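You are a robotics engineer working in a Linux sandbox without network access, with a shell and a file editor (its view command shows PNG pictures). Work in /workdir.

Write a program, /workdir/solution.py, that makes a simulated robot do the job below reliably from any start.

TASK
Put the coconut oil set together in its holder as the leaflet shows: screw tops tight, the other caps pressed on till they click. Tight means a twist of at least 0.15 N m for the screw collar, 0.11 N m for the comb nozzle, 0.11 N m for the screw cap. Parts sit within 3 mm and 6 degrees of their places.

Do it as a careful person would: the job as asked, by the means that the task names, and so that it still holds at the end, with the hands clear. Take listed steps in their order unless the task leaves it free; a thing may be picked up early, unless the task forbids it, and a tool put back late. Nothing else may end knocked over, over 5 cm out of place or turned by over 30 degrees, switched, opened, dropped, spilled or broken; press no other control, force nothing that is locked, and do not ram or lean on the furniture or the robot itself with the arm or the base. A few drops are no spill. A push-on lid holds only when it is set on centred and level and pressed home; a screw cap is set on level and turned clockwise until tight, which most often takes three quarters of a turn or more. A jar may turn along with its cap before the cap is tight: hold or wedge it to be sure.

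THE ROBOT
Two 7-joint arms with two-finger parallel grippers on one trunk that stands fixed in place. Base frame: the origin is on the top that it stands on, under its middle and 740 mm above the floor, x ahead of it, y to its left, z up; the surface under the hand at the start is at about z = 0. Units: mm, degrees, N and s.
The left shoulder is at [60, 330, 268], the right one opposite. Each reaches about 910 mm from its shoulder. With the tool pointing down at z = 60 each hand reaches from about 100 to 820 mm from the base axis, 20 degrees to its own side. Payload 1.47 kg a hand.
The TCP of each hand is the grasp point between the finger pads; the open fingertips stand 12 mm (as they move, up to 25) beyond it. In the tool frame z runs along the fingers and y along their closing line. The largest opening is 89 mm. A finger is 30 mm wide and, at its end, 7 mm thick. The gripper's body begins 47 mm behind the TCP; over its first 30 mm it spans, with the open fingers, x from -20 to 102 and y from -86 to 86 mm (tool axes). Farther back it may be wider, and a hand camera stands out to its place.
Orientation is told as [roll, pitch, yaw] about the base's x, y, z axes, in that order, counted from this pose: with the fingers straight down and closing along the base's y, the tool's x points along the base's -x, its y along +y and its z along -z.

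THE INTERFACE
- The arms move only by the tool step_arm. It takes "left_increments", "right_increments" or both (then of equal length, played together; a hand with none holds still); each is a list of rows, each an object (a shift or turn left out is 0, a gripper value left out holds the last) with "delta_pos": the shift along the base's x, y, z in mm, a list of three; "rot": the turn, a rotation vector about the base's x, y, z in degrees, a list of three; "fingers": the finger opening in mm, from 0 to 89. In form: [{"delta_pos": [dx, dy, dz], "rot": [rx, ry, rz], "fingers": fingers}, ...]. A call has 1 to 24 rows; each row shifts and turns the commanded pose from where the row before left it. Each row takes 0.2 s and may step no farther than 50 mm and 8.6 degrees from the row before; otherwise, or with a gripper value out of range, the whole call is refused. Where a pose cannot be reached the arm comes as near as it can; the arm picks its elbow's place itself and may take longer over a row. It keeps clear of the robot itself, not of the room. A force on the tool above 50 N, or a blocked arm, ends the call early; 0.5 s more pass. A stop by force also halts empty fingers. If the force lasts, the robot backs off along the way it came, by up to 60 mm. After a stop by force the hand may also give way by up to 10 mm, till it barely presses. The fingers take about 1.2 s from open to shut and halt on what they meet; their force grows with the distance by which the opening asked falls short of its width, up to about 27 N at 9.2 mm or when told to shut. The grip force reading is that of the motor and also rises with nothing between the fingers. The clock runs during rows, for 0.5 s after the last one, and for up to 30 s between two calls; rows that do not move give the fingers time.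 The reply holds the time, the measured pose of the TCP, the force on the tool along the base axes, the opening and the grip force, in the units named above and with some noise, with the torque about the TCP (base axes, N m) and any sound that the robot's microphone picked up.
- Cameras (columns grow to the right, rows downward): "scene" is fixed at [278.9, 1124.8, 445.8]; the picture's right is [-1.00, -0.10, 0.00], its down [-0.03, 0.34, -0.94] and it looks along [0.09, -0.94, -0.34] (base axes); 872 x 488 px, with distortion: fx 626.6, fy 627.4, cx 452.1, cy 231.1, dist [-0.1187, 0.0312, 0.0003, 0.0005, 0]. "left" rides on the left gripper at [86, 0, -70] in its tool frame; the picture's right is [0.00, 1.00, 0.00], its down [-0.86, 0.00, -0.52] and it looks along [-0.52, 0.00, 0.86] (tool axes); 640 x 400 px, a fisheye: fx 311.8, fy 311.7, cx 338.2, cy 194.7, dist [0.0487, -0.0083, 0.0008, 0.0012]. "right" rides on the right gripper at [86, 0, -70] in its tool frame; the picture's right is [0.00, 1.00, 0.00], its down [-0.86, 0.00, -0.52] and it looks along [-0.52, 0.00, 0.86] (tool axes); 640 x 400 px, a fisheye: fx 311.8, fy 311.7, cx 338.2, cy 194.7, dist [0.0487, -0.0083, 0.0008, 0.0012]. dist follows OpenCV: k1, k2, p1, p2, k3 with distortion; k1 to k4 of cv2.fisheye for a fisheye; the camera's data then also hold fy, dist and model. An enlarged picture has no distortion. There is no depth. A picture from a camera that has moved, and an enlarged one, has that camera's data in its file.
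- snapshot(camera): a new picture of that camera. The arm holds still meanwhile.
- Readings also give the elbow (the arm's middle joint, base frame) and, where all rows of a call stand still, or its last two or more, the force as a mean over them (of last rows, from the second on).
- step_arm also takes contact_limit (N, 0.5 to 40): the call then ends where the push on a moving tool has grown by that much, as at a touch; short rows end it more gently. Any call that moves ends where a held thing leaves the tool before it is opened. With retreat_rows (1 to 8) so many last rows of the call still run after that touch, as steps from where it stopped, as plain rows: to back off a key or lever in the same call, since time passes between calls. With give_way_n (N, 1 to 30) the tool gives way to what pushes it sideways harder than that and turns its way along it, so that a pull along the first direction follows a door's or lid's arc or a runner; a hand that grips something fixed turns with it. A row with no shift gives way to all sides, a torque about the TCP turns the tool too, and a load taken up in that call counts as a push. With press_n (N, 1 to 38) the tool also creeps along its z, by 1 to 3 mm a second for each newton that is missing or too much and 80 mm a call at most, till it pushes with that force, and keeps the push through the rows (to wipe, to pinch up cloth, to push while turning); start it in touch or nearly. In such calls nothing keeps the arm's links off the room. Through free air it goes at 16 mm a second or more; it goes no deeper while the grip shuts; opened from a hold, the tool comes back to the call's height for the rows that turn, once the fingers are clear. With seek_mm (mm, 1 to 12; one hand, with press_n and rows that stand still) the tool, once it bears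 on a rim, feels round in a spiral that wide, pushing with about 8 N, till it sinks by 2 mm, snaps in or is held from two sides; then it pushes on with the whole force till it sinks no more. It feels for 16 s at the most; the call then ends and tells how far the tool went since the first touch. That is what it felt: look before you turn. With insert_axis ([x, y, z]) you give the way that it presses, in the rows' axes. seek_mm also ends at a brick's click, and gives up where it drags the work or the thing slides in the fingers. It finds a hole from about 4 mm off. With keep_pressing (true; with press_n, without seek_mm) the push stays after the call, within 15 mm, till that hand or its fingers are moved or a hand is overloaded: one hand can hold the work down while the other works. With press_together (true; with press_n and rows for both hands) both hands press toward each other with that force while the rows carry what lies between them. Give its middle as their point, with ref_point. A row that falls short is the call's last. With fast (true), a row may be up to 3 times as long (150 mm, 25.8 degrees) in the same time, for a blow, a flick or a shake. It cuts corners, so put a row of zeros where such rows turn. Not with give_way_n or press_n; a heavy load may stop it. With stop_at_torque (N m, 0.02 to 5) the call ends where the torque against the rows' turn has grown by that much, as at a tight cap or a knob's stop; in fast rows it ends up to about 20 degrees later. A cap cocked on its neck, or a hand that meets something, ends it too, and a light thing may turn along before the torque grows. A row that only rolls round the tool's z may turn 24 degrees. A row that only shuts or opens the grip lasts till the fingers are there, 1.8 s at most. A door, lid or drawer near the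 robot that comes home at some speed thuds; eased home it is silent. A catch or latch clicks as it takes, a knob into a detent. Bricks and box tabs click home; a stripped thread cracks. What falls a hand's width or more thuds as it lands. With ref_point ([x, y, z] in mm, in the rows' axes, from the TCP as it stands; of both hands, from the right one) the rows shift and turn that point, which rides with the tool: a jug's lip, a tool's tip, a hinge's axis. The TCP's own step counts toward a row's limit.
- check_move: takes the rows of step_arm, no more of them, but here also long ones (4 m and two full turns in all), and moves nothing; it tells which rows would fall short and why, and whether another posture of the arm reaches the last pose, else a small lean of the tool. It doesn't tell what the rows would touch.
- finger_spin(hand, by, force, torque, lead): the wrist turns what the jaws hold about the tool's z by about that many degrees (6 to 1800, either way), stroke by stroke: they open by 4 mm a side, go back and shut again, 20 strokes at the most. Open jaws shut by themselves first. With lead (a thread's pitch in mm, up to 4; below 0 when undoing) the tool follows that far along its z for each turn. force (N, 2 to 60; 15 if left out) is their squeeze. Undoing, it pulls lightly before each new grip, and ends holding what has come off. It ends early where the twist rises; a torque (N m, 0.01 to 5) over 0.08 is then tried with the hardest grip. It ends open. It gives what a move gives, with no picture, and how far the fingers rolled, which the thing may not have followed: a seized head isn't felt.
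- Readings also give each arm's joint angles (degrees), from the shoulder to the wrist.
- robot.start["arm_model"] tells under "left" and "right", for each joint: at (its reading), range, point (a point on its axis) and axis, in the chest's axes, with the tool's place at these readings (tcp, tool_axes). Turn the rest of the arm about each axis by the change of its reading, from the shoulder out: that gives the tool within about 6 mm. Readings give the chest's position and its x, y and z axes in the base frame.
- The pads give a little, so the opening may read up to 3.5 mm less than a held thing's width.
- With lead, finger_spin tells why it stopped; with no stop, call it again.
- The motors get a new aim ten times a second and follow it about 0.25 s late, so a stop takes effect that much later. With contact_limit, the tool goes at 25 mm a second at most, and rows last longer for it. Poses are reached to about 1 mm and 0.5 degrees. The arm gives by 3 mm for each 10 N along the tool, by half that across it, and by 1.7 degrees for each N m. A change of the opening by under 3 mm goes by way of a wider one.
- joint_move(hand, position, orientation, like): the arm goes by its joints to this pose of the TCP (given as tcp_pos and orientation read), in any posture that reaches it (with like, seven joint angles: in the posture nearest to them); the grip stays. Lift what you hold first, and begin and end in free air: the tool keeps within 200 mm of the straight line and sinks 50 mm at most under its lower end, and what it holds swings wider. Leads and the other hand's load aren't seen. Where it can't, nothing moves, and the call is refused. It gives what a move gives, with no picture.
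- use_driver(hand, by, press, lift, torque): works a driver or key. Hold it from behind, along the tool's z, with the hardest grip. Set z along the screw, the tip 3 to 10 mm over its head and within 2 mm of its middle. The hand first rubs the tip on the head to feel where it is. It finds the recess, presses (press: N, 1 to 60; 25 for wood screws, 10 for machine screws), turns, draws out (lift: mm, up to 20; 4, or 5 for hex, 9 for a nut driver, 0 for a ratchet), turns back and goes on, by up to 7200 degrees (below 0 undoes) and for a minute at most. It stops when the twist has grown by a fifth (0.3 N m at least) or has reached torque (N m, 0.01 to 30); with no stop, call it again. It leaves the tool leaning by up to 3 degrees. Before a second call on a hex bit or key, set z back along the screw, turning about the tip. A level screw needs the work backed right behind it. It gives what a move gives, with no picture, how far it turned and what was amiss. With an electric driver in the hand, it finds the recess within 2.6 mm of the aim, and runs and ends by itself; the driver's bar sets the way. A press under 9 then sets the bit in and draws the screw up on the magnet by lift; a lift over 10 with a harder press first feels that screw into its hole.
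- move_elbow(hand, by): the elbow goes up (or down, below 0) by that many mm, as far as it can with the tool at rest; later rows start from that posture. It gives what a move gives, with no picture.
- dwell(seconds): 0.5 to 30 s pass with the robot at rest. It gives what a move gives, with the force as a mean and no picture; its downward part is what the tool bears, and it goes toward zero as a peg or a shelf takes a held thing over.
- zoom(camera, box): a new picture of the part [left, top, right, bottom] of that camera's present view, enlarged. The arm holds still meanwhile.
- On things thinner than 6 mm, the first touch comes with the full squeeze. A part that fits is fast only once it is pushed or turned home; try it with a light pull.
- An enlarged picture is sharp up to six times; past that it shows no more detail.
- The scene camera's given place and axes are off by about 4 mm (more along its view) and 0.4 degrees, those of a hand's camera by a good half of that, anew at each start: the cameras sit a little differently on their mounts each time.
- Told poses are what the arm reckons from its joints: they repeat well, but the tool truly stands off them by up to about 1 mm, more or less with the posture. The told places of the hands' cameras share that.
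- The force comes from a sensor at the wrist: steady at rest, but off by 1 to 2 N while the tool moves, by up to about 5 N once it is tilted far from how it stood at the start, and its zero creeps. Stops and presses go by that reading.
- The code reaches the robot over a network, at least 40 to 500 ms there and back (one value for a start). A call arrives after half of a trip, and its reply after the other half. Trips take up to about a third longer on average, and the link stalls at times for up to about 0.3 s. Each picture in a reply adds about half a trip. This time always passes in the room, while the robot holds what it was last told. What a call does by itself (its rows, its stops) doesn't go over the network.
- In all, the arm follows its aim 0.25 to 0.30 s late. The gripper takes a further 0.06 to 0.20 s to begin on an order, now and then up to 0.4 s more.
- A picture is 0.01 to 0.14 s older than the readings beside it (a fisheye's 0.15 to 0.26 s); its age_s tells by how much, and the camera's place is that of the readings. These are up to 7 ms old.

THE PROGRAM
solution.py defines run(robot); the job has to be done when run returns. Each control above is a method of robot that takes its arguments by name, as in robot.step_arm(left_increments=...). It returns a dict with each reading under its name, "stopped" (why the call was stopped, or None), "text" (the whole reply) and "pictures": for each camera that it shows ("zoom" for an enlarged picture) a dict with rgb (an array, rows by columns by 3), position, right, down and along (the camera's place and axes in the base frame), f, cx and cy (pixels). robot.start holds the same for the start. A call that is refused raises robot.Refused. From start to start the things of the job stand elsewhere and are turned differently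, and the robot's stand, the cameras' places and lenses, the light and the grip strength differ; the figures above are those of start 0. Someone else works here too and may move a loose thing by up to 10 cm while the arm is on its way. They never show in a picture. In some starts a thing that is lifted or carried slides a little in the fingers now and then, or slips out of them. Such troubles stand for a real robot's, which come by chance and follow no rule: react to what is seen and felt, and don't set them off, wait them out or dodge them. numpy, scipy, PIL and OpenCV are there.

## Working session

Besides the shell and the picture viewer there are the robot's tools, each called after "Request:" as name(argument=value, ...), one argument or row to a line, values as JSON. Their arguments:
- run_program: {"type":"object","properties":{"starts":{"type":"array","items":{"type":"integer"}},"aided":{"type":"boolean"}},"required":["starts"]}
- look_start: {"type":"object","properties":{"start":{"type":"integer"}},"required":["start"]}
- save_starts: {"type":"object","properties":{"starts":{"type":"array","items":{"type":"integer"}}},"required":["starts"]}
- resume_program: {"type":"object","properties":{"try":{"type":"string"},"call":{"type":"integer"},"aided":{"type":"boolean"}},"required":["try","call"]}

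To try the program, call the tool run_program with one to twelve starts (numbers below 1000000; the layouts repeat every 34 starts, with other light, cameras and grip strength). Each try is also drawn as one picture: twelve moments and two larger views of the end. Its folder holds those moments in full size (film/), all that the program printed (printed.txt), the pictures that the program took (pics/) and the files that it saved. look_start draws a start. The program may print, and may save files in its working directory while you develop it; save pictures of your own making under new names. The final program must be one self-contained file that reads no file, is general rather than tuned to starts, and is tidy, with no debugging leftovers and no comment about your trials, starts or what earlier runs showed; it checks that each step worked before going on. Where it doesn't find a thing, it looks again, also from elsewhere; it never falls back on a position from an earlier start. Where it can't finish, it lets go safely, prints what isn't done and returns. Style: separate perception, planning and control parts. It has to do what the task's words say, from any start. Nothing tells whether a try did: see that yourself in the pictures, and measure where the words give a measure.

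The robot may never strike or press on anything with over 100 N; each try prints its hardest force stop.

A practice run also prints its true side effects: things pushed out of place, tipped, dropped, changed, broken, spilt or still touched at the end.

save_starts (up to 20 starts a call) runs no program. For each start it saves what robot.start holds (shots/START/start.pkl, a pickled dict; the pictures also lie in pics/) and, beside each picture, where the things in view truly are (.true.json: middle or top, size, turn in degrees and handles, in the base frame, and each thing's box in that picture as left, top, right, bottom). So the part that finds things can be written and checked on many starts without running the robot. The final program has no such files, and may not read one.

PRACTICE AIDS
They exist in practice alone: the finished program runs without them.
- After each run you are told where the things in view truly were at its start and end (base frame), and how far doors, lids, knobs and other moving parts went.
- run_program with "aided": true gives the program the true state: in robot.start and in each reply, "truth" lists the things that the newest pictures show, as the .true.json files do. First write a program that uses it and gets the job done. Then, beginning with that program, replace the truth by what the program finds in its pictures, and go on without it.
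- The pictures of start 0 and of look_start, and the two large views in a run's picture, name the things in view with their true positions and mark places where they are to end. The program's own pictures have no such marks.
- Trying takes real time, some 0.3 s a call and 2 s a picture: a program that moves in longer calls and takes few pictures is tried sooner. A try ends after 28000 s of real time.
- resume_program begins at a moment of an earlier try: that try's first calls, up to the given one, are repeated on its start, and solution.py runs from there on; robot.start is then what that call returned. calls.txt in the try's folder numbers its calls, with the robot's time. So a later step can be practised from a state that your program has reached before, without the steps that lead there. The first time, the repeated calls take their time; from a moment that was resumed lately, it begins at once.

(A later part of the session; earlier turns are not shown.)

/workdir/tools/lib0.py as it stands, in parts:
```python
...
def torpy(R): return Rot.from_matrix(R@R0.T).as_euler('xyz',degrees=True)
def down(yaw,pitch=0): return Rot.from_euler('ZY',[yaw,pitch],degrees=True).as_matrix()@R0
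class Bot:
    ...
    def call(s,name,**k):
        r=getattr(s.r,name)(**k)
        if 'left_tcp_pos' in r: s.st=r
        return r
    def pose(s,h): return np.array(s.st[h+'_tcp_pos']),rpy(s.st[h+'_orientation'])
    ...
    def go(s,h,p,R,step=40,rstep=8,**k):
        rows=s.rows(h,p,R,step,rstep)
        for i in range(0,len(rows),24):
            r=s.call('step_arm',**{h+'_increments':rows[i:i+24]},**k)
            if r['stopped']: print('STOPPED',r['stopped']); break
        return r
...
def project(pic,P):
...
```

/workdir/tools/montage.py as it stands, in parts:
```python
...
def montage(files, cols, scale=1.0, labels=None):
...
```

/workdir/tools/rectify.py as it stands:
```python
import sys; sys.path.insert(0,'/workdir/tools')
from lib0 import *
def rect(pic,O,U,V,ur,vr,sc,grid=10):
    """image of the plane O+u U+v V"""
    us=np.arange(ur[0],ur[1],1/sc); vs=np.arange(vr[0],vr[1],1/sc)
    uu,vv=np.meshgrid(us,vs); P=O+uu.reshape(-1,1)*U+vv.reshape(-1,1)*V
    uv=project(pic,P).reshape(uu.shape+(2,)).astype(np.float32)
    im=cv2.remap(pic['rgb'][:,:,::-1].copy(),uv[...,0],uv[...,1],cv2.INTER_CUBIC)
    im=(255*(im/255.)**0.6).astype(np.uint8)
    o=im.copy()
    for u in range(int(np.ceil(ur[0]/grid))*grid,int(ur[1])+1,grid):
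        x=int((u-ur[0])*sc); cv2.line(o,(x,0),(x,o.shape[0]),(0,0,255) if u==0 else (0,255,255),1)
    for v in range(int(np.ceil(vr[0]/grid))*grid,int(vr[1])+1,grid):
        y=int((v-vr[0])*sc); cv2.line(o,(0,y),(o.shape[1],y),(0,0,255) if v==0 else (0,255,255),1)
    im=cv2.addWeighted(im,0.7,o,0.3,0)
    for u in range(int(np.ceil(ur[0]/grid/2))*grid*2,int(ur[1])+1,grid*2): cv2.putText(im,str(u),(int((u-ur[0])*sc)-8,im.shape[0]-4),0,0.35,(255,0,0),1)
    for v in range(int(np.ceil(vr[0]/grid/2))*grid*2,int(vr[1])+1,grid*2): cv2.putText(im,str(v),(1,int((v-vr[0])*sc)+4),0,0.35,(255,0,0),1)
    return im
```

View /workdir/view/m1.png

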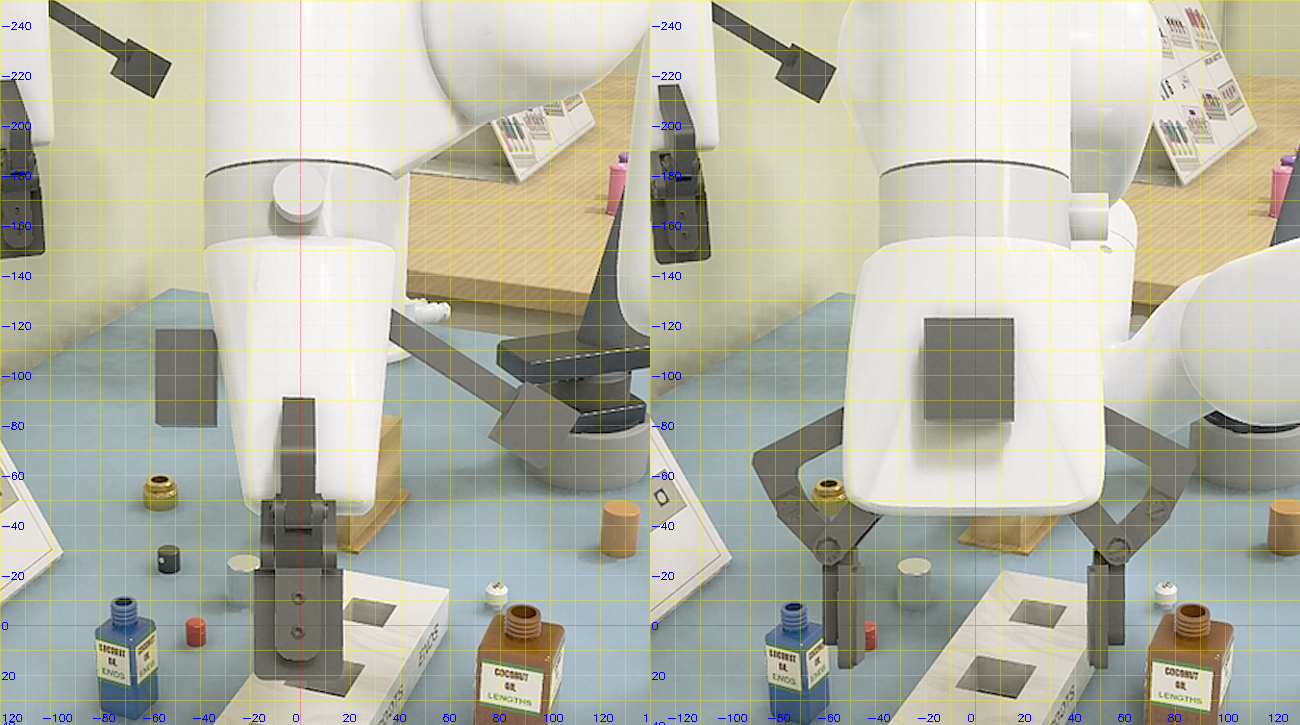

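View /workdir/view/m2.png

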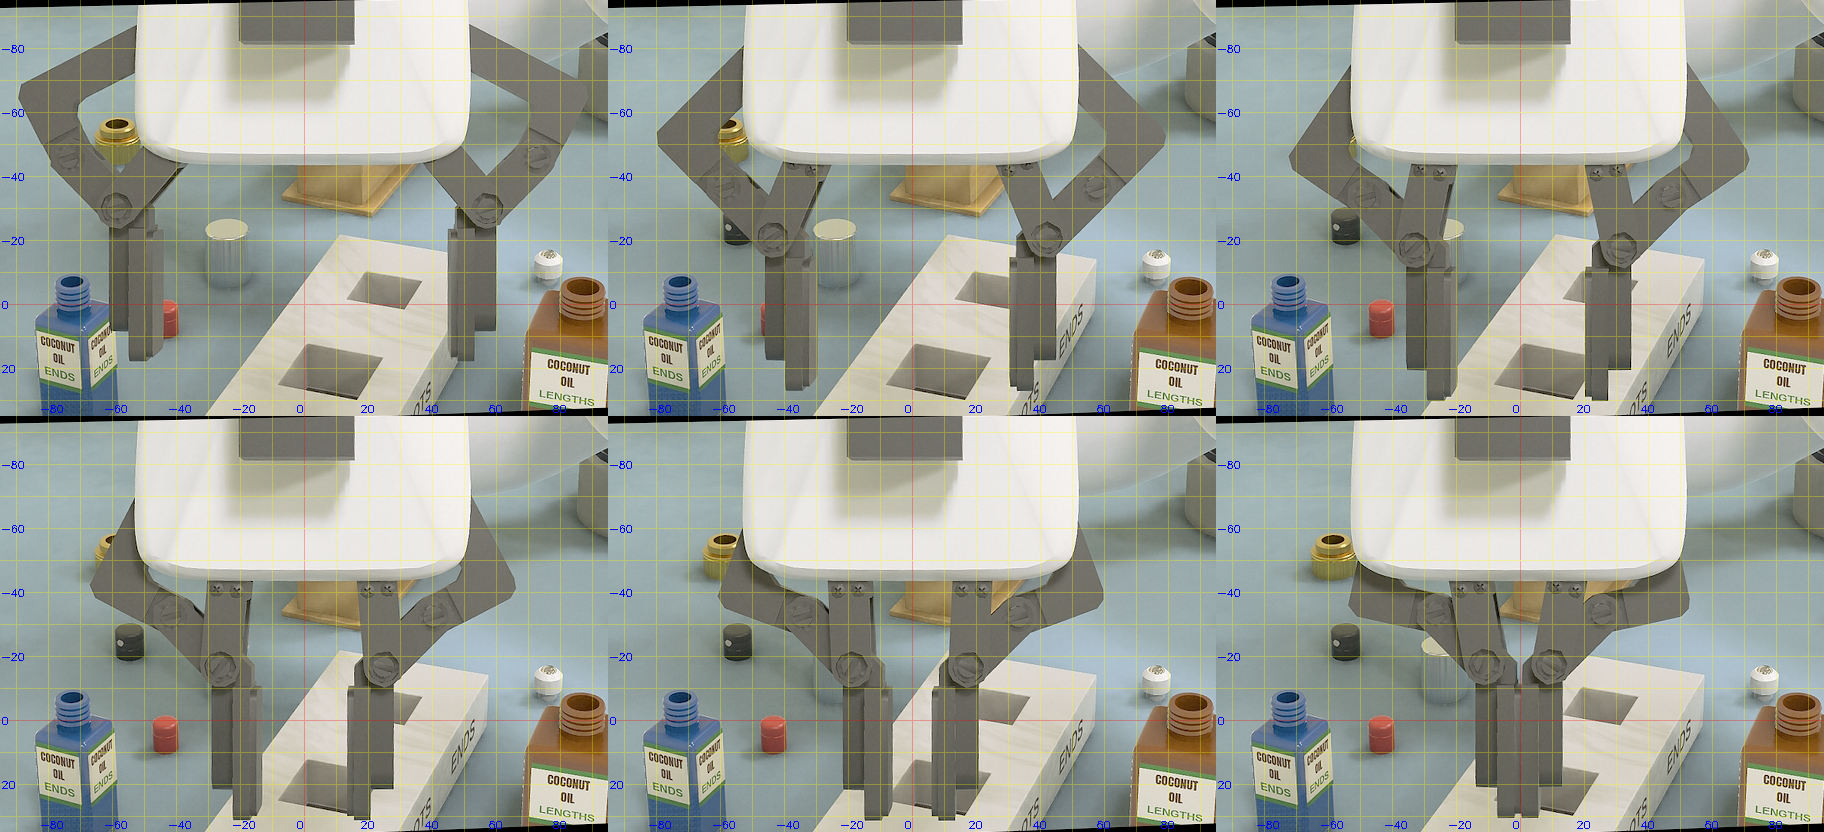

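View /workdir/view/m3.png

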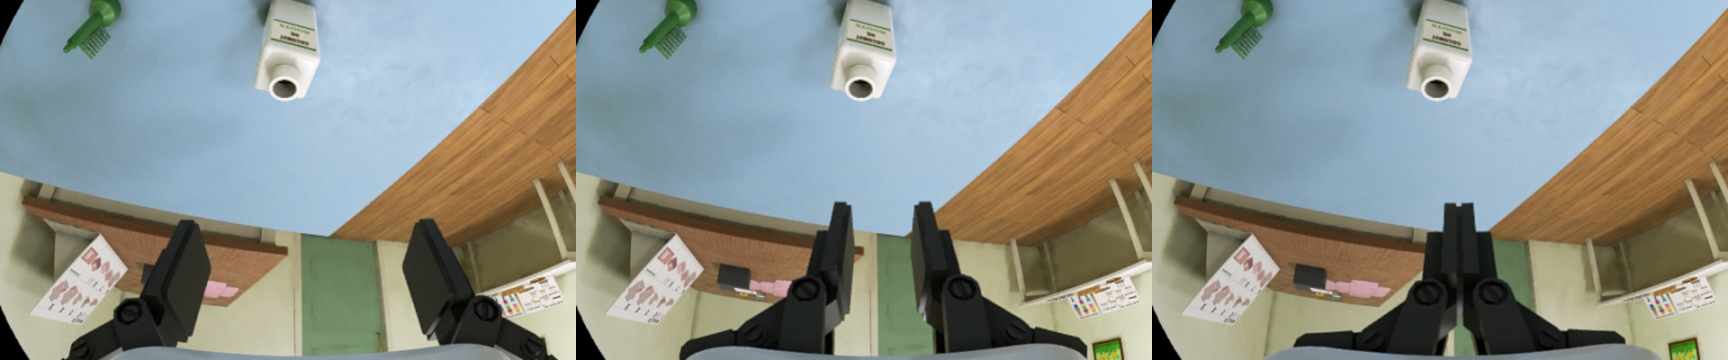

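```bash
cd /workdir; cat > tools/kin0.py <<'E'
import numpy as np
from scipy.spatial.transform import Rotation as Rot
class Chain:
    def __init__(s,model,chest):
        s.at=np.array(model['at']); s.lo,s.hi=np.array(model['range']).T
        s.pts=np.array(model['point'])+chest; s.ax=np.array(model['axis']); s.ax/=np.linalg.norm(s.ax,axis=1)[:,None]
        s.tcp=np.array(model['tcp'])+chest; s.tool=Rot.from_matrix(np.array(model['tool_axes']).T).as_matrix()
        s.K=np.array([np.cross(np.eye(3),a) for a in s.ax])
    def fk(s,q):
        q=np.radians(np.atleast_2d(q)-s.at); n=len(q)
        R=np.tile(np.eye(3),(n,1,1)); t=np.zeros((n,3)); P=[];A=[]
        for i in range(7):
            p=R@s.pts[i]+t; P.append(p); A.append(R@s.ax[i])
            K=s.K[i]; R=R@(np.eye(3)+np.sin(q[:,i,None,None])*K+(1-np.cos(q[:,i,None,None]))*(K@K))
            t=p-R@s.pts[i]
        return R@s.tcp+t,R@s.tool,np.stack(P,1),np.stack(A,1)
    def ik(s,p,R,q,it=40):
        q=np.array(np.atleast_2d(q),float)
        for _ in range(it):
            t,T,P,A=s.fk(q)
            e=np.c_[(p-t)/300,Rot.from_matrix(R@T.transpose(0,2,1)).as_rotvec()]
            J=np.concatenate([np.cross(A,t[:,None]-P)/300,A],2)
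            d=(J@np.linalg.solve(J.transpose(0,2,1)@J+1e-4*np.eye(6),e[...,None]))[...,0]
            d=np.degrees(d); d*=np.minimum(1,20/(np.abs(d).max(1,keepdims=True)+1e-9))
            q=np.clip(q+d,s.lo,s.hi)
        return q,np.linalg.norm(e,axis=1)*300
    def planar(s,p,R):
        sg=s.ax[0,2]; v=np.array(p)-s.pts[0]; az=np.degrees(np.arctan2(v[1],v[0]))
        yaw=np.degrees(np.arctan2(R[1,0],R[0,0])); rel=(yaw-az+180)%360-180
        q,e=s.ik(np.array(p,float),R,[az*sg,10,0,110,0,60,-sg*rel]); return q[0],e[0]
E
cat > solution.py <<'E'
import sys,time; sys.path.insert(0,'/workdir/tools')
from lib0 import *
from kin0 import *
def run(robot):
    b=Bot(robot); out=[]
    C={h:Chain(robot.start['arm_model'][h],np.array(robot.start['chest position'])) for h in('left','right')}
    def jm(h,p,R):
        q,e=C[h].planar(p,R); t0=b.st['time']; t=time.time()
        try: r=b.call('joint_move',hand=h,position=list(map(float,p)),orientation=torpy(R).tolist(),like=q.tolist())
        except robot.Refused as x: print('refused',x); return
        print(h,p,q.round(1),round(e,2),'->',r[h+'_joint angles'],r[h+'_tcp_pos'],r[h+'_orientation'],'dt',round(r['time']-t0,1),round(time.time()-t,1),r['stopped'], C[h].fk(r[h+'_joint angles'])[0].round(1))
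        return r
    def snap(c):
        s=robot.snapshot(camera=c)['pictures'][c]; s['state']={k:v for k,v in b.st.items() if k not in('pictures','text')}; out.append(s)
    r=jm('right',[460,-330,200],down(180)); print(r['text'])
    jm('left',[460,330,200],down(180)); snap('scene')
    jm('left',[300,330,130],down(180)); snap('scene')
    jm('left',[60,700,130],down(270)); snap('scene')
    jm('left',[60-280,330+280,130],down(315)); snap('scene')
    jm('left',[400,330,160],down(180)); 
    jm('right',[330,-200,260],down(90,-55)); snap('right')
    jm('right',[330,-100,150],down(160,-50)); snap('right')
    pickle.dump((out,robot.start['arm_model']),open('geo2.pkl','wb'))
E
python3 - <<'E'
import sys; sys.path.insert(0,'/workdir/tools')
from lib0 import *; from kin0 import *
d=pickle.load(open('/workdir/shots/1/start.pkl','rb'))
C={h:Chain(d['arm_model'][h],np.array(d['chest position'])) for h in('left','right')}
for h,p,R in (('right',[460,-330,200],down(180)),('right',[460,-330,200],down(100)),('left',[460,330,200],down(100)),('right',[330,-200,260],down(90,-55)),('right',[330,-100,150],down(160,-50))):
    q,e=C[h].planar(p,R); print(q.round(1),e, R[:,2].round(2), C[h].fk(q)[2][0,4].round())
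E
```

```text
[ -0.  -11.4  -0.  134.   -0.   57.5  -0. ] 2.1576120880161942e-13 [ 0.  0. -1.] [ 384. -330.  447.]
[ -0.  -11.4   0.  134.    0.   57.5  80. ] 1.2802131739578661e-13 [ 0.  0. -1.] [ 384. -330.  447.]
[  0.  -11.4  -0.  134.   -0.   57.4 -80. ] 3.6678415566725167e-13 [ 0.  0. -1.] [384. 330. 447.]
[ 14.8 -39.  -23.8 156.5  43.1  70.7  67.6] 1.9356528331655759e-13 [ 0.    0.82 -0.57] [ 260. -386.  425.]
[ 24.9  13.7  -4.8 120.   30.5  89.3  27.2] 3.120646776585095e-13 [-0.72  0.26 -0.64] [ 455. -183.  360.]
```

Request:
run_program(
  starts=[1],
)

```text
start 1: the program ran to its end; ended at 20 s after 14 calls; force stops 2, the hardest at 50 N; side effects: none; picture: runs/006_start1/film.png
truly, at the start (base frame, mm): marble bottle holder middle [332.0, 265.0, 16.0], turned -132.0 degrees; brown square bottle middle [239.0, 327.0, 44.0], turned -131.0 degrees; white square bottle middle [438.0, 474.0, 49.0], turned -132.0 degrees; blue square bottle middle [435.0, 210.0, 36.0], turned 42.0 degrees; pump middle [231.0, 40.0, 50.0], turned -135.0 degrees; screw collar middle [339.0, -52.0, 10.0], turned -80.0 degrees; pump button middle [363.0, 52.0, 8.0], turned 126.0 degrees; pump hood middle [53.0, 138.0, 17.0], turned -73.0 degrees; comb nozzle middle [572.0, 382.0, 36.0], turned 86.0 degrees; tip cap middle [375.0, 153.0, 8.0], turned 160.0 degrees; roller ball insert middle [175.0, 181.0, 10.0], turned 73.0 degrees; screw cap middle [328.0, 112.0, 15.0], turned -77.0 degrees; leaflet middle [645.0, 92.0, 133.0], turned -135.0 degrees
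truly, at the end (base frame, mm): marble bottle holder middle [332.0, 265.0, 16.0], turned -132.0 degrees; brown square bottle middle [239.0, 327.0, 44.0], turned -131.0 degrees; white square bottle middle [438.0, 474.0, 49.0], turned -132.0 degrees; blue square bottle middle [435.0, 210.0, 36.0], turned 42.0 degrees; pump middle [231.0, 40.0, 50.0], turned -135.0 degrees; screw collar middle [339.0, -52.0, 10.0], turned -80.0 degrees; pump button middle [363.0, 52.0, 8.0], turned 126.0 degrees; pump hood middle [53.0, 138.0, 17.0], turned -73.0 degrees; comb nozzle middle [572.0, 382.0, 36.0], turned 86.0 degrees; tip cap middle [375.0, 153.0, 8.0], turned 160.0 degrees; roller ball insert middle [175.0, 181.0, 10.0], turned 73.0 degrees; screw cap middle [328.0, 112.0, 15.0], turned -77.0 degrees; leaflet middle [648.0, 49.0, 133.0], turned -126.0 degrees
rom after the stop); the commanded pose is now the measured one [[ 498.  -173.9  233.4]]
time: 2.5
left_tcp_pos: [380.4, 515.7, 331.2]
left_orientation: [0.0, 0.0, -0.1]
left_ft_force: [-0.3, 0.8, 0.6]
left_wrist_torque: [-0.11, -0.04, 0.01]
left_opening: 88.7
left_grip_force: 0.1
left_joint angles: [-59.3, -23.4, 23.6, 120.8, 9.2, 81.0, 141.0]
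left_elbow: [41.0, 257.0, 556.1]
right_tcp_pos: [497.6, -174.2, 233.0]
right_orientation: [1.7, -1.4, -105.0]
right_ft_force: [-0.1, 0.0, 0.3]
right_wrist_torque: [0.02, -0.01, 0.01]
right_opening: 88.7
right_grip_force: 0.1
right_joint angles: [28.6, -1.4, -8.0, 117.8, -2.6, 63.1, -53.2]
right_elbow: [103.0, -315.0, 562.1]
chest position: [0.0, 0.1, 268.1]
chest axes: [[1.0, -0.0002, 0.0], [0.0002, 1.0, 0.0], [0.0, 0.0, 1.0]]
stops so far: 1, the hardest at 50 N
stopped (right hand): the force on the tool passed its limit at 50 N (the readings are from after the stop); the commanded pose is now the measured one
left [460, 330, 200] [  0.  -11.4  -0.  134.   -0.   57.4   0. ] 0.0 -> [-1.1, -11.4, 1.2, 133.8, 0.1, 57.6, 0.2] [459.9, 329.8, 200.3] [-0.2, -0.1, -179.8] dt 3.6 1.5 None [[460.3 329.6 200.9]]
left [300, 330, 130] [  0.  -41.7  -0.  168.9  -0.   52.9   0. ] 0.0 -> [-0.7, -41.9, 1.0, 168.8, 0.6, 53.1, -0.1] [299.4, 329.9, 130.5] [-0.1, 0.0, -179.7] dt 1.9 0.7 None [[299.9 330.  130.9]]
left [60, 700, 130] [-90.  -10.6  -0.  145.9  -0.   44.7  -0. ] 0.0 -> [-91.1, -10.4, 1.0, 145.6, 0.3, 45.0, -0.5] [59.1, 700.1, 129.8] [0.0, -0.2, -90.1] dt 2.9 1.2 None [[ 59.5 700.5 130.4]]
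left [-220, 610, 130] [-135.    -5.7   -0.   140.8   -0.    44.9   -0. ] 0.0 -> [-130.5, -5.6, -4.7, 140.7, -0.6, 44.9, 0.2] [-221.0, 609.3, 129.4] [0.1, 0.0, -45.1] dt 1.9 0.9 None [[-221.2  609.5  130.1]]
left [400, 330, 160] [  0.  -20.1  -0.  149.   -0.   51.1   0. ] 0.0 -> [-0.3, -20.0, 0.5, 148.8, 0.0, 51.4, 0.3] [399.7, 329.2, 160.1] [-0.2, -0.2, -179.8] dt 3.6 1.4 None [[399.8 329.5 160.2]]
right [330, -200, 260] [ 14.8 -39.  -23.8 156.5  43.1  70.7  67.6] 0.0 -> [26.9, -6.5, -8.2, 122.6, 2.4, 63.9, -36.9] [470.4, -181.6, 236.6] [-2.6, 1.7, -125.4] dt 1.5 0.6 stopped (right hand): the force on the tool passed its limit at 50 N (the readings are from after the stop); the commanded pose is now the measured one [[ 470.8 -181.4  237.2]]
right [330, -100, 150] [ 24.9  13.7  -4.8 120.   30.5  89.3  27.2] 0.0 -> [26.9, 13.4, -6.8, 120.2, 30.7, 89.2, 27.0] [329.3, -100.1, 150.2] [0.0, -49.7, 160.0] dt 2.3 1.1 None [[329.6 -99.8 150.3]]
```

```bash
cd /workdir; python3 - <<'E'
import sys; sys.path.insert(0,'/workdir/tools')
from rectify import *; from montage import montage; from kin0 import *
o,am=pickle.load(open('runs/006_start1/geo2.pkl','rb'))
ims=[p['rgb'][:,:,::-1].copy() for p in o]
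cv2.imwrite('view/m1.png',montage(ims,2,1.0))
E
```

```text
(no output)
```

View /workdir/view/m1.png

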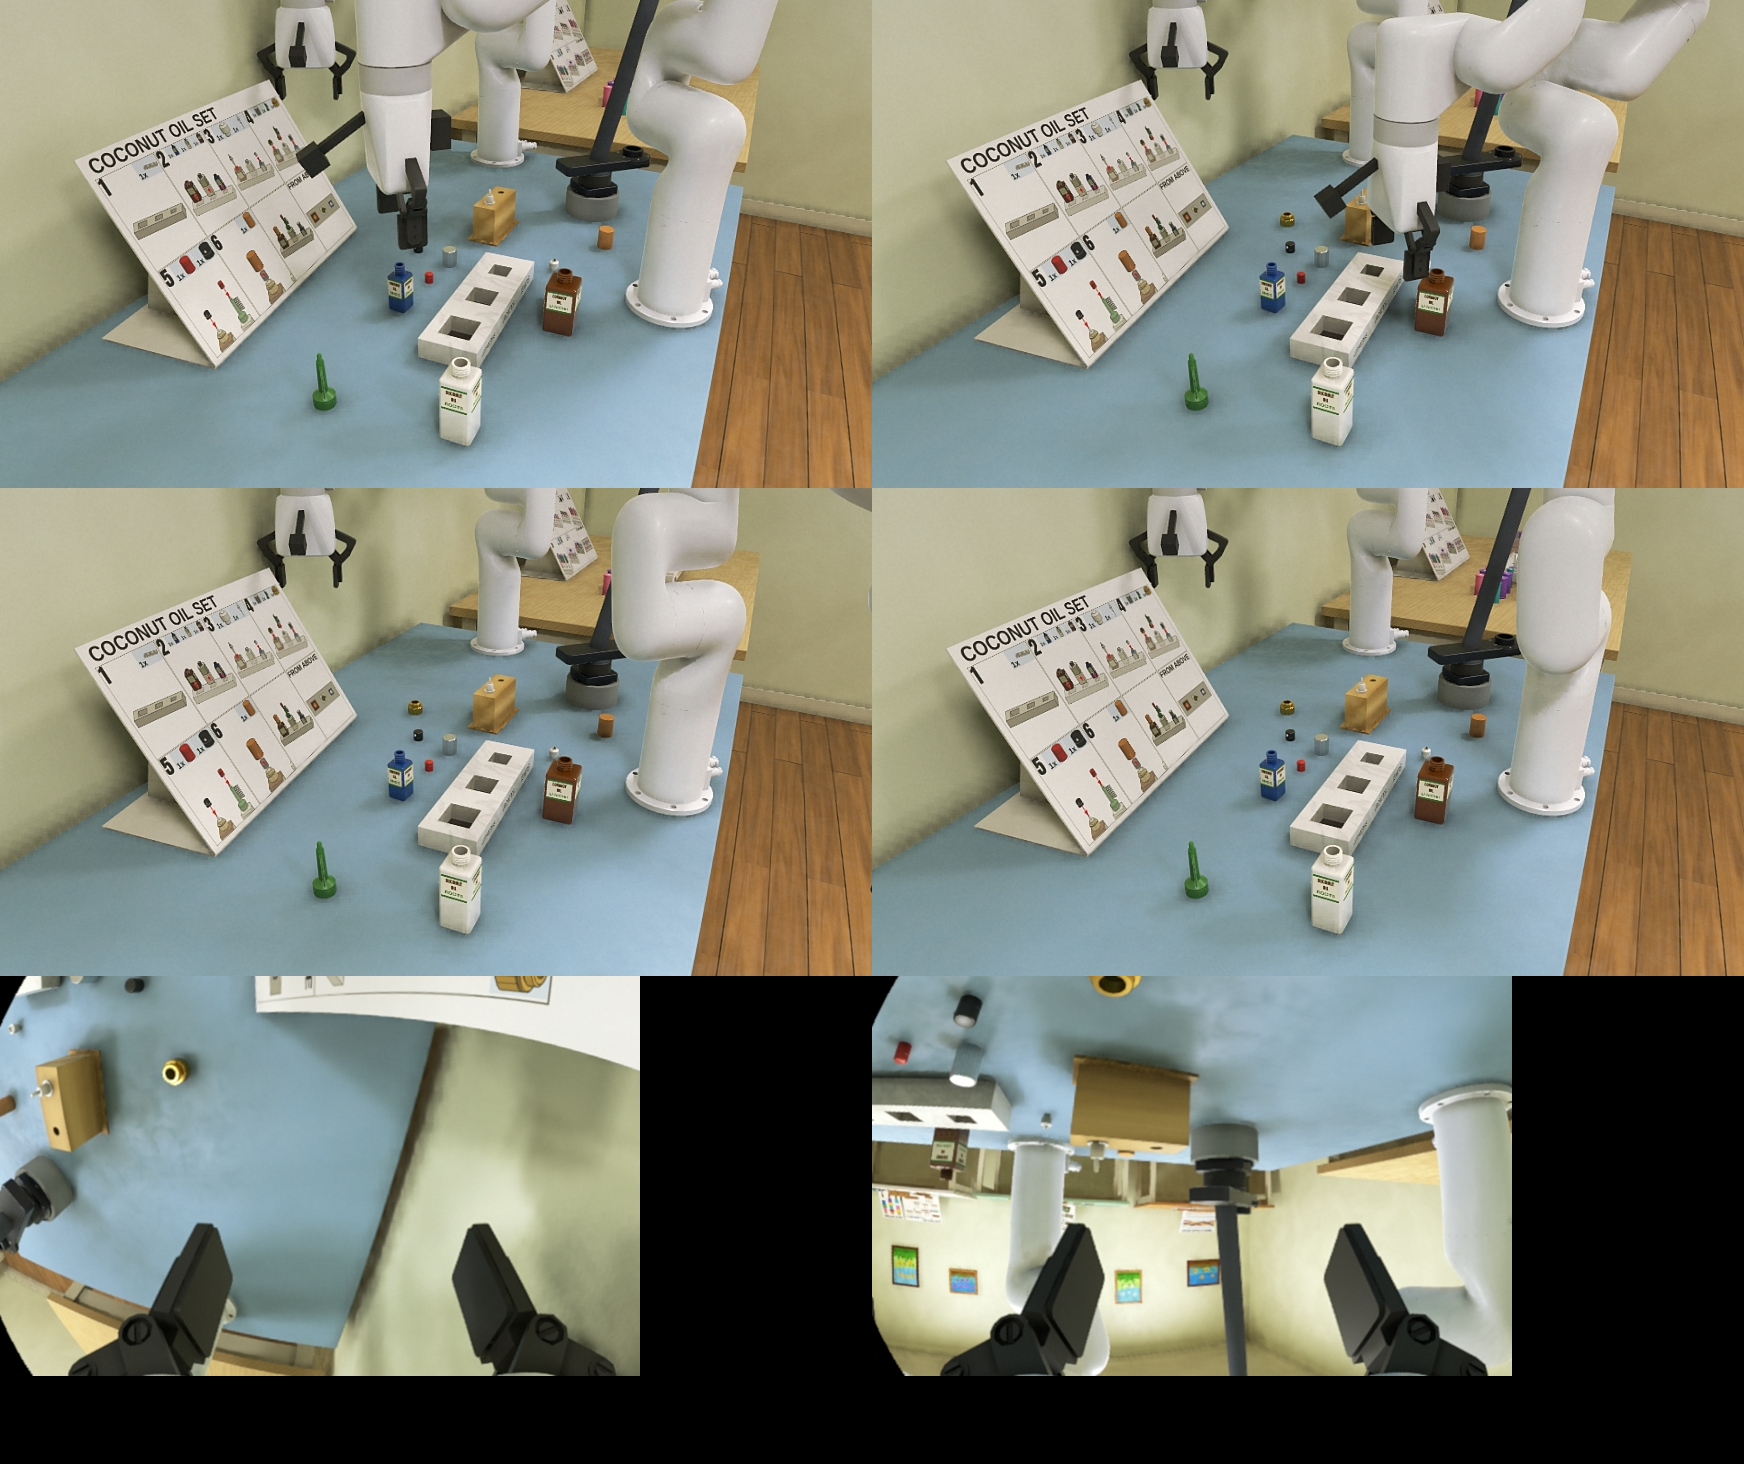

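```bash
cd /workdir; cat > solution.py <<'E'
import sys,time; sys.path.insert(0,'/workdir/tools')
from lib0 import *
from kin0 import *
def run(robot):
    b=Bot(robot); out=[]
    C={h:Chain(robot.start['arm_model'][h],np.array(robot.start['chest position'])) for h in('left','right')}
    def jm(h,p,R):
        q,e=C[h].planar(p,R); t0=b.st['time']; t=time.time()
        try: r=b.call('joint_move',hand=h,position=list(map(float,p)),orientation=torpy(R).tolist(),like=q.tolist())
        except robot.Refused as x: print('refused',x); return
        print(h,p,q.round(),round(e,2),r['stopped'])
        return r
    def snap(c):
        s=robot.snapshot(camera=c)['pictures'][c]; s['state']={k:v for k,v in b.st.items() if k not in('pictures','text')}; out.append(s)
    p,R=b.pose('left'); b.go('left',p+[-40,60,70],R)
    jm('left',[400,330,420],down(270))
    jm('left',[250,260,400],down(270,-45))
    jm('right',[400,-500,300],down(150))
    jm('right',[380,-330,200],down(180)); snap('left'); snap('scene')
    jm('right',[60,-700,160],down(90)); snap('left'); snap('scene')
    jm('right',[-160,-600,160],down(50)); snap('left'); snap('scene')
    jm('left',[20,620,400],down(270)); 
    jm('left',[-250,330,350],down(330,-40)); snap('left')
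    jm('left',[-250,150,250],down(400,-20)); snap('left')
    pickle.dump((out,robot.start['arm_model']),open('geo2.pkl','wb'))
E
```

```text
(no output)
```

Request:
run_program(
  starts=[20],
)

```text
start 20: the program ran to its end; ended at 32 s after 18 calls; force stops 2, the hardest at 59 N; side effects: none; picture: runs/007_start20/film.png
truly, at the start (base frame, mm): marble bottle holder middle [278.0, -142.0, 16.0], turned -116.0 degrees; brown square bottle middle [104.0, 71.0, 44.0], turned 129.0 degrees; white square bottle middle [191.0, -32.0, 49.0], turned -140.0 degrees; blue square bottle middle [214.0, 115.0, 36.0], turned -37.0 degrees; pump middle [526.0, -335.0, 50.0], turned -45.0 degrees; screw collar middle [409.0, -262.0, 10.0], turned 170.0 degrees; pump button middle [561.0, -508.0, 8.0], turned -79.0 degrees; pump hood middle [498.0, -404.0, 17.0], turned 69.0 degrees; comb nozzle middle [403.0, -328.0, 36.0], turned 129.0 degrees; tip cap middle [100.0, -28.0, 8.0], turned 77.0 degrees; roller ball insert middle [452.0, -307.0, 10.0], turned 86.0 degrees; screw cap middle [339.0, -456.0, 15.0], turned 178.0 degrees; leaflet middle [550.0, -20.0, 133.0], turned -54.0 degrees
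truly, at the end (base frame, mm): marble bottle holder middle [278.0, -142.0, 16.0], turned -116.0 degrees; brown square bottle middle [104.0, 71.0, 44.0], turned 129.0 degrees; white square bottle middle [191.0, -32.0, 49.0], turned -140.0 degrees; blue square bottle middle [214.0, 115.0, 36.0], turned -37.0 degrees; pump middle [526.0, -335.0, 50.0], turned -45.0 degrees; screw collar middle [409.0, -262.0, 10.0], turned 170.0 degrees; pump button middle [561.0, -508.0, 8.0], turned -79.0 degrees; pump hood middle [498.0, -404.0, 17.0], turned 69.0 degrees; comb nozzle middle [403.0, -328.0, 36.0], turned 129.0 degrees; tip cap middle [100.0, -28.0, 8.0], turned 77.0 degrees; roller ball insert middle [452.0, -307.0, 10.0], turned 86.0 degrees; screw cap middle [339.0, -456.0, 15.0], turned 178.0 degrees
left [400, 330, 420] [  0. -24.  -0. 108.  -0.  95.  90.] 0.0 stopped (left hand): the force on the tool passed its limit at 59 N (the readings are from after the stop); the commanded pose is now the measured one
left [250, 260, 400] [  9. -58. -22. 140.  27.  97.  91.] 0.0 None
right [400, -500, 300] [-27. -19.   0. 124.   0.  75.   3.] 0.0 None
right [380, -330, 200] [ -0. -28.   0. 148.   0.  60.  -0.] 0.0 None
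right [60, -700, 160] [-90. -14.   0. 143.   0.  50.   0.] 0.0 None
right [-160, -600, 160] [-129.  -18.    0.  147.    0.   51.    1.] 0.0 None
left [20, 620, 400] [-98. -34.  -0. 119.  -0.  95.  -8.] 0.0 stopped (left hand): the force on the tool passed its limit at 51 N (the readings are from after the stop); the commanded pose is now the measured one
left [-250, 330, 350] [175.  -2.  16. 101. -13. 118. -22.] 0.0 None
left [-250, 150, 250] [148.  -6.  -0. 118.   3.  88.   7.] 0.0 None
```

View /workdir/runs/007_start20/film.png

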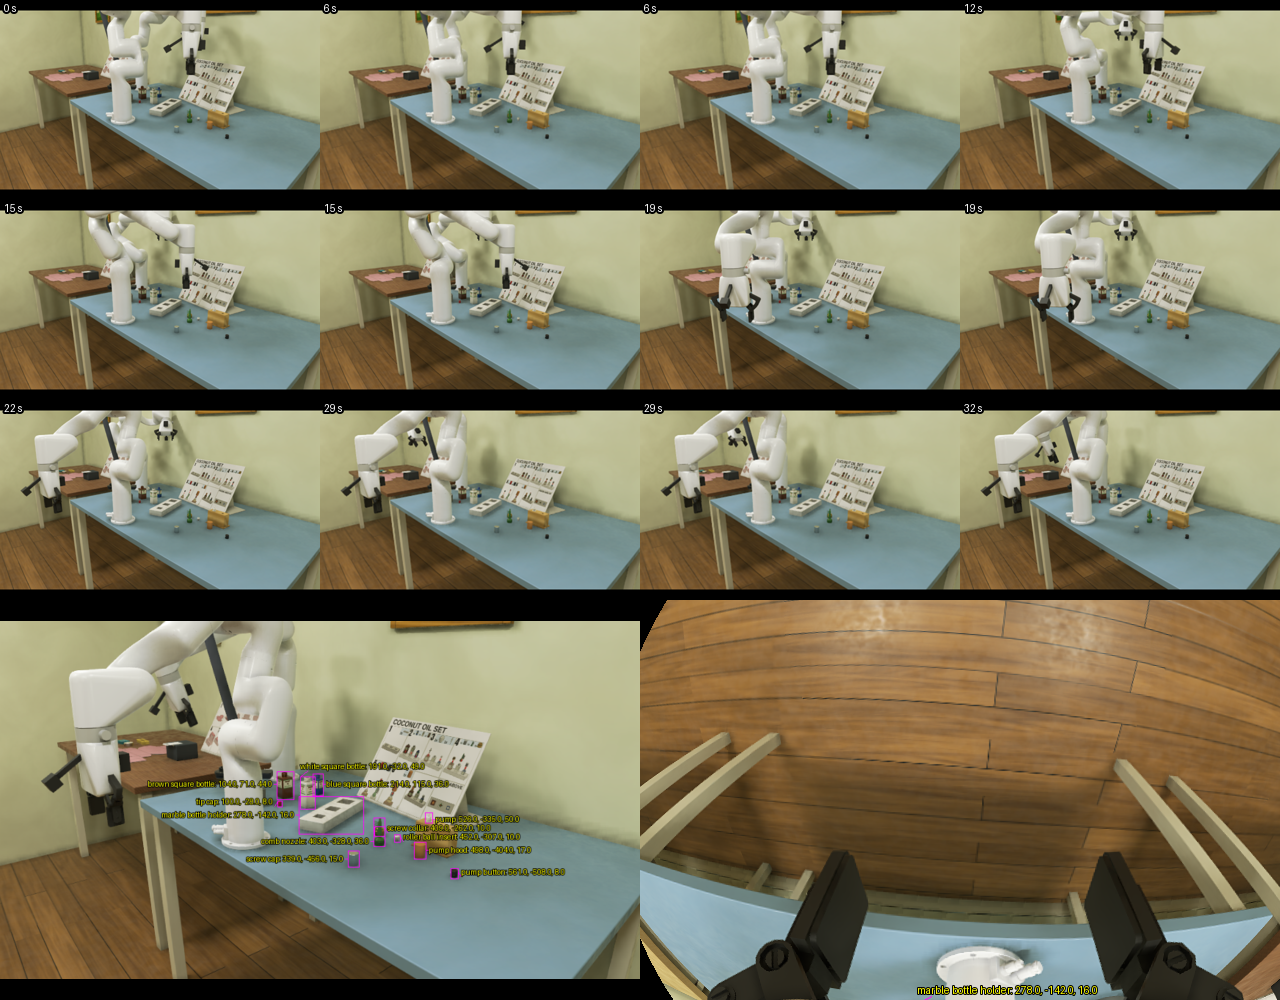

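```bash
cd /workdir; cat runs/007_start20/calls.txt | tr '\n' ';'; python3 - <<'E'
import sys; sys.path.insert(0,'/workdir/tools')
from rectify import *; from montage import montage; from kin0 import *
o,am=pickle.load(open('runs/007_start20/geo2.pkl','rb'))
ims=[p['rgb'][:,:,::-1].copy() for p in o]
cv2.imwrite('view/m1.png',montage([ims[i] for i in (0,2,4,6,7)],3,1.0))
print(am['left']['at'])
E
```

```text
1 1.4 s step_arm;2 5.7 s joint_move;3 8.0 s joint_move;4 11.9 s joint_move;5 13.6 s joint_move;6 14.1 s snapshot;7 14.7 s snapshot;8 17.8 s joint_move;9 18.2 s snapshot;10 18.8 s snapshot;11 21.0 s joint_move;12 21.4 s snapshot;13 22.1 s snapshot;14 24.2 s joint_move;15 29.1 s joint_move;16 29.6 s snapshot;17 31.5 s joint_move;18 32.0 s snapshot;[33.83, 12.31, 8.82, 81.34, -1.92, 86.51, -137.42]
```

View /workdir/view/m1.png

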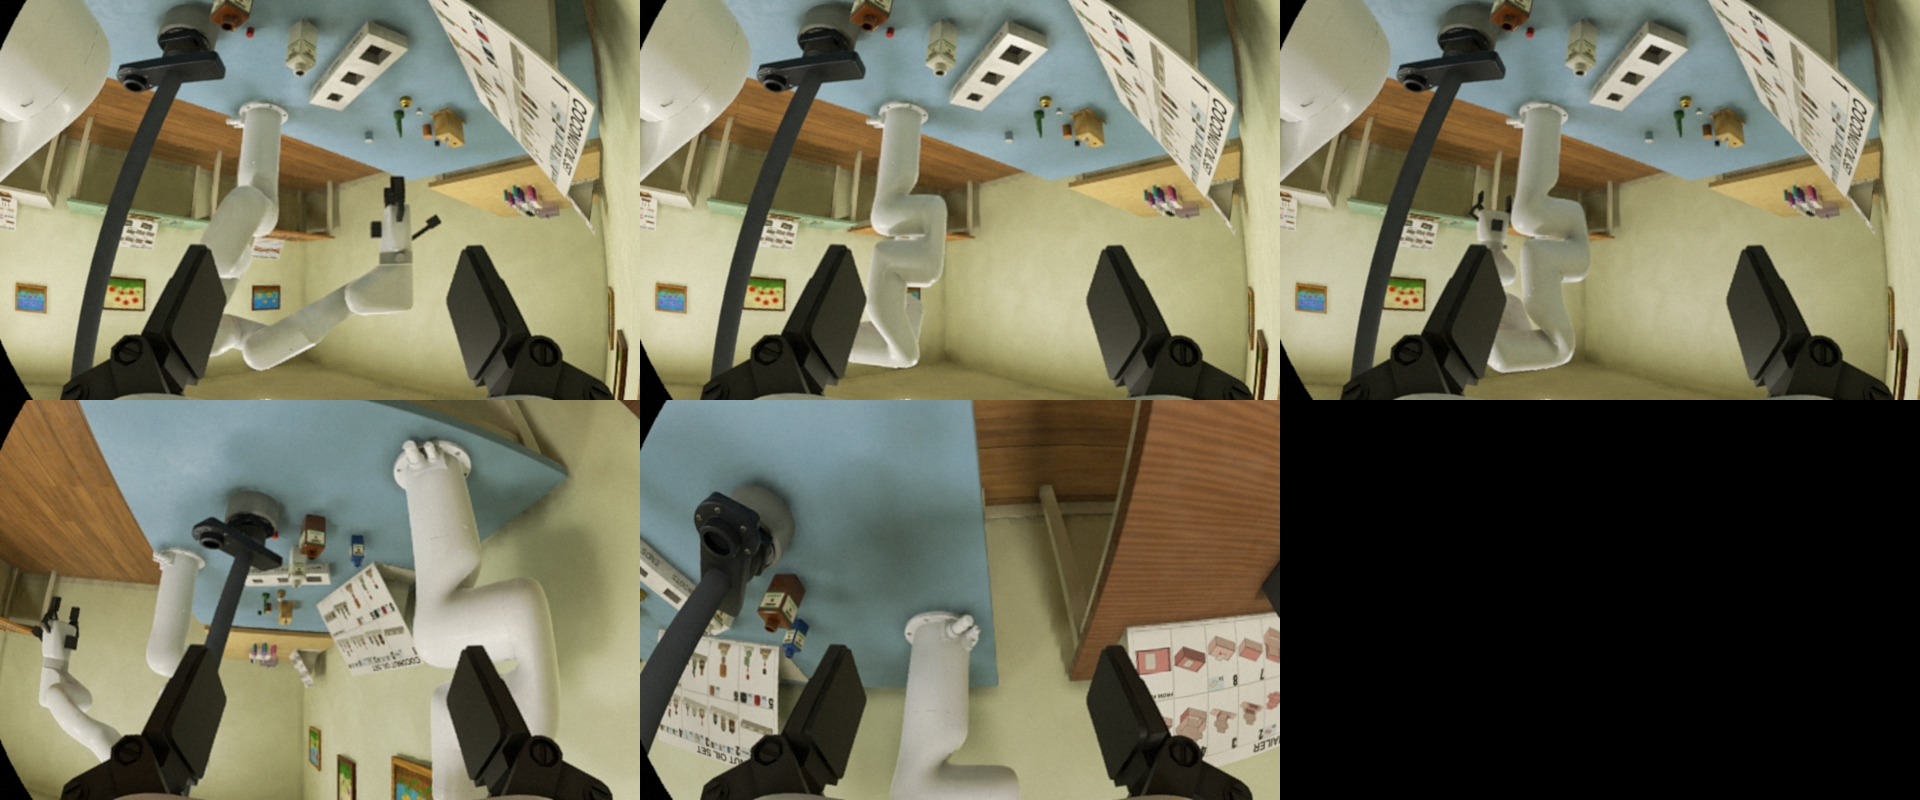

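```bash
cd /workdir; cat > tools/ortho.py <<'E'
import sys; sys.path.insert(0,'/workdir/tools')
from lib0 import *; from montage import montage
def ortho(pic,xr=(-500,1300),yr=(-1100,1100),res=4,z=0):
    xs=np.arange(xr[1],xr[0],-res); ys=np.arange(yr[1],yr[0],-res)
    Y,X=np.meshgrid(ys,xs); P=np.c_[X.ravel(),Y.ravel(),np.full(X.size,z)]
    uv=project(pic,P).reshape(X.shape+(2,)).astype(np.float32)
    d=P-pic['position']; c=(d@pic['along'])/np.linalg.norm(d,axis=1)
    uv[c.reshape(X.shape)<(0.4 if pic.get('model')=='fisheye' else 0.72)]=-10
    return cv2.remap(pic['rgb'][:,:,::-1].copy(),uv[...,0],uv[...,1],cv2.INTER_LINEAR)
if __name__=='__main__':
    ims=[];lab=[]
    for s in sys.argv[1:]:
        d=pickle.load(open(f'/workdir/shots/{s}/start.pkl','rb'))
        for c in ('scene','left','right'):
            im=ortho(d['pictures'][c])
            for p in ((0,0),(60,330),(60,-330)): cv2.circle(im,(int((1100-p[1])/4),int((1300-p[0])/4)),4,(0,0,255),-1)
            ims.append(im); lab.append(f'{s} {c}')
    cv2.imwrite('/workdir/view/m1.png',montage(ims,6,0.6,lab))
E
python3 tools/ortho.py 0 2 13 20 25 32 33 15
```

```text
(no output)
```

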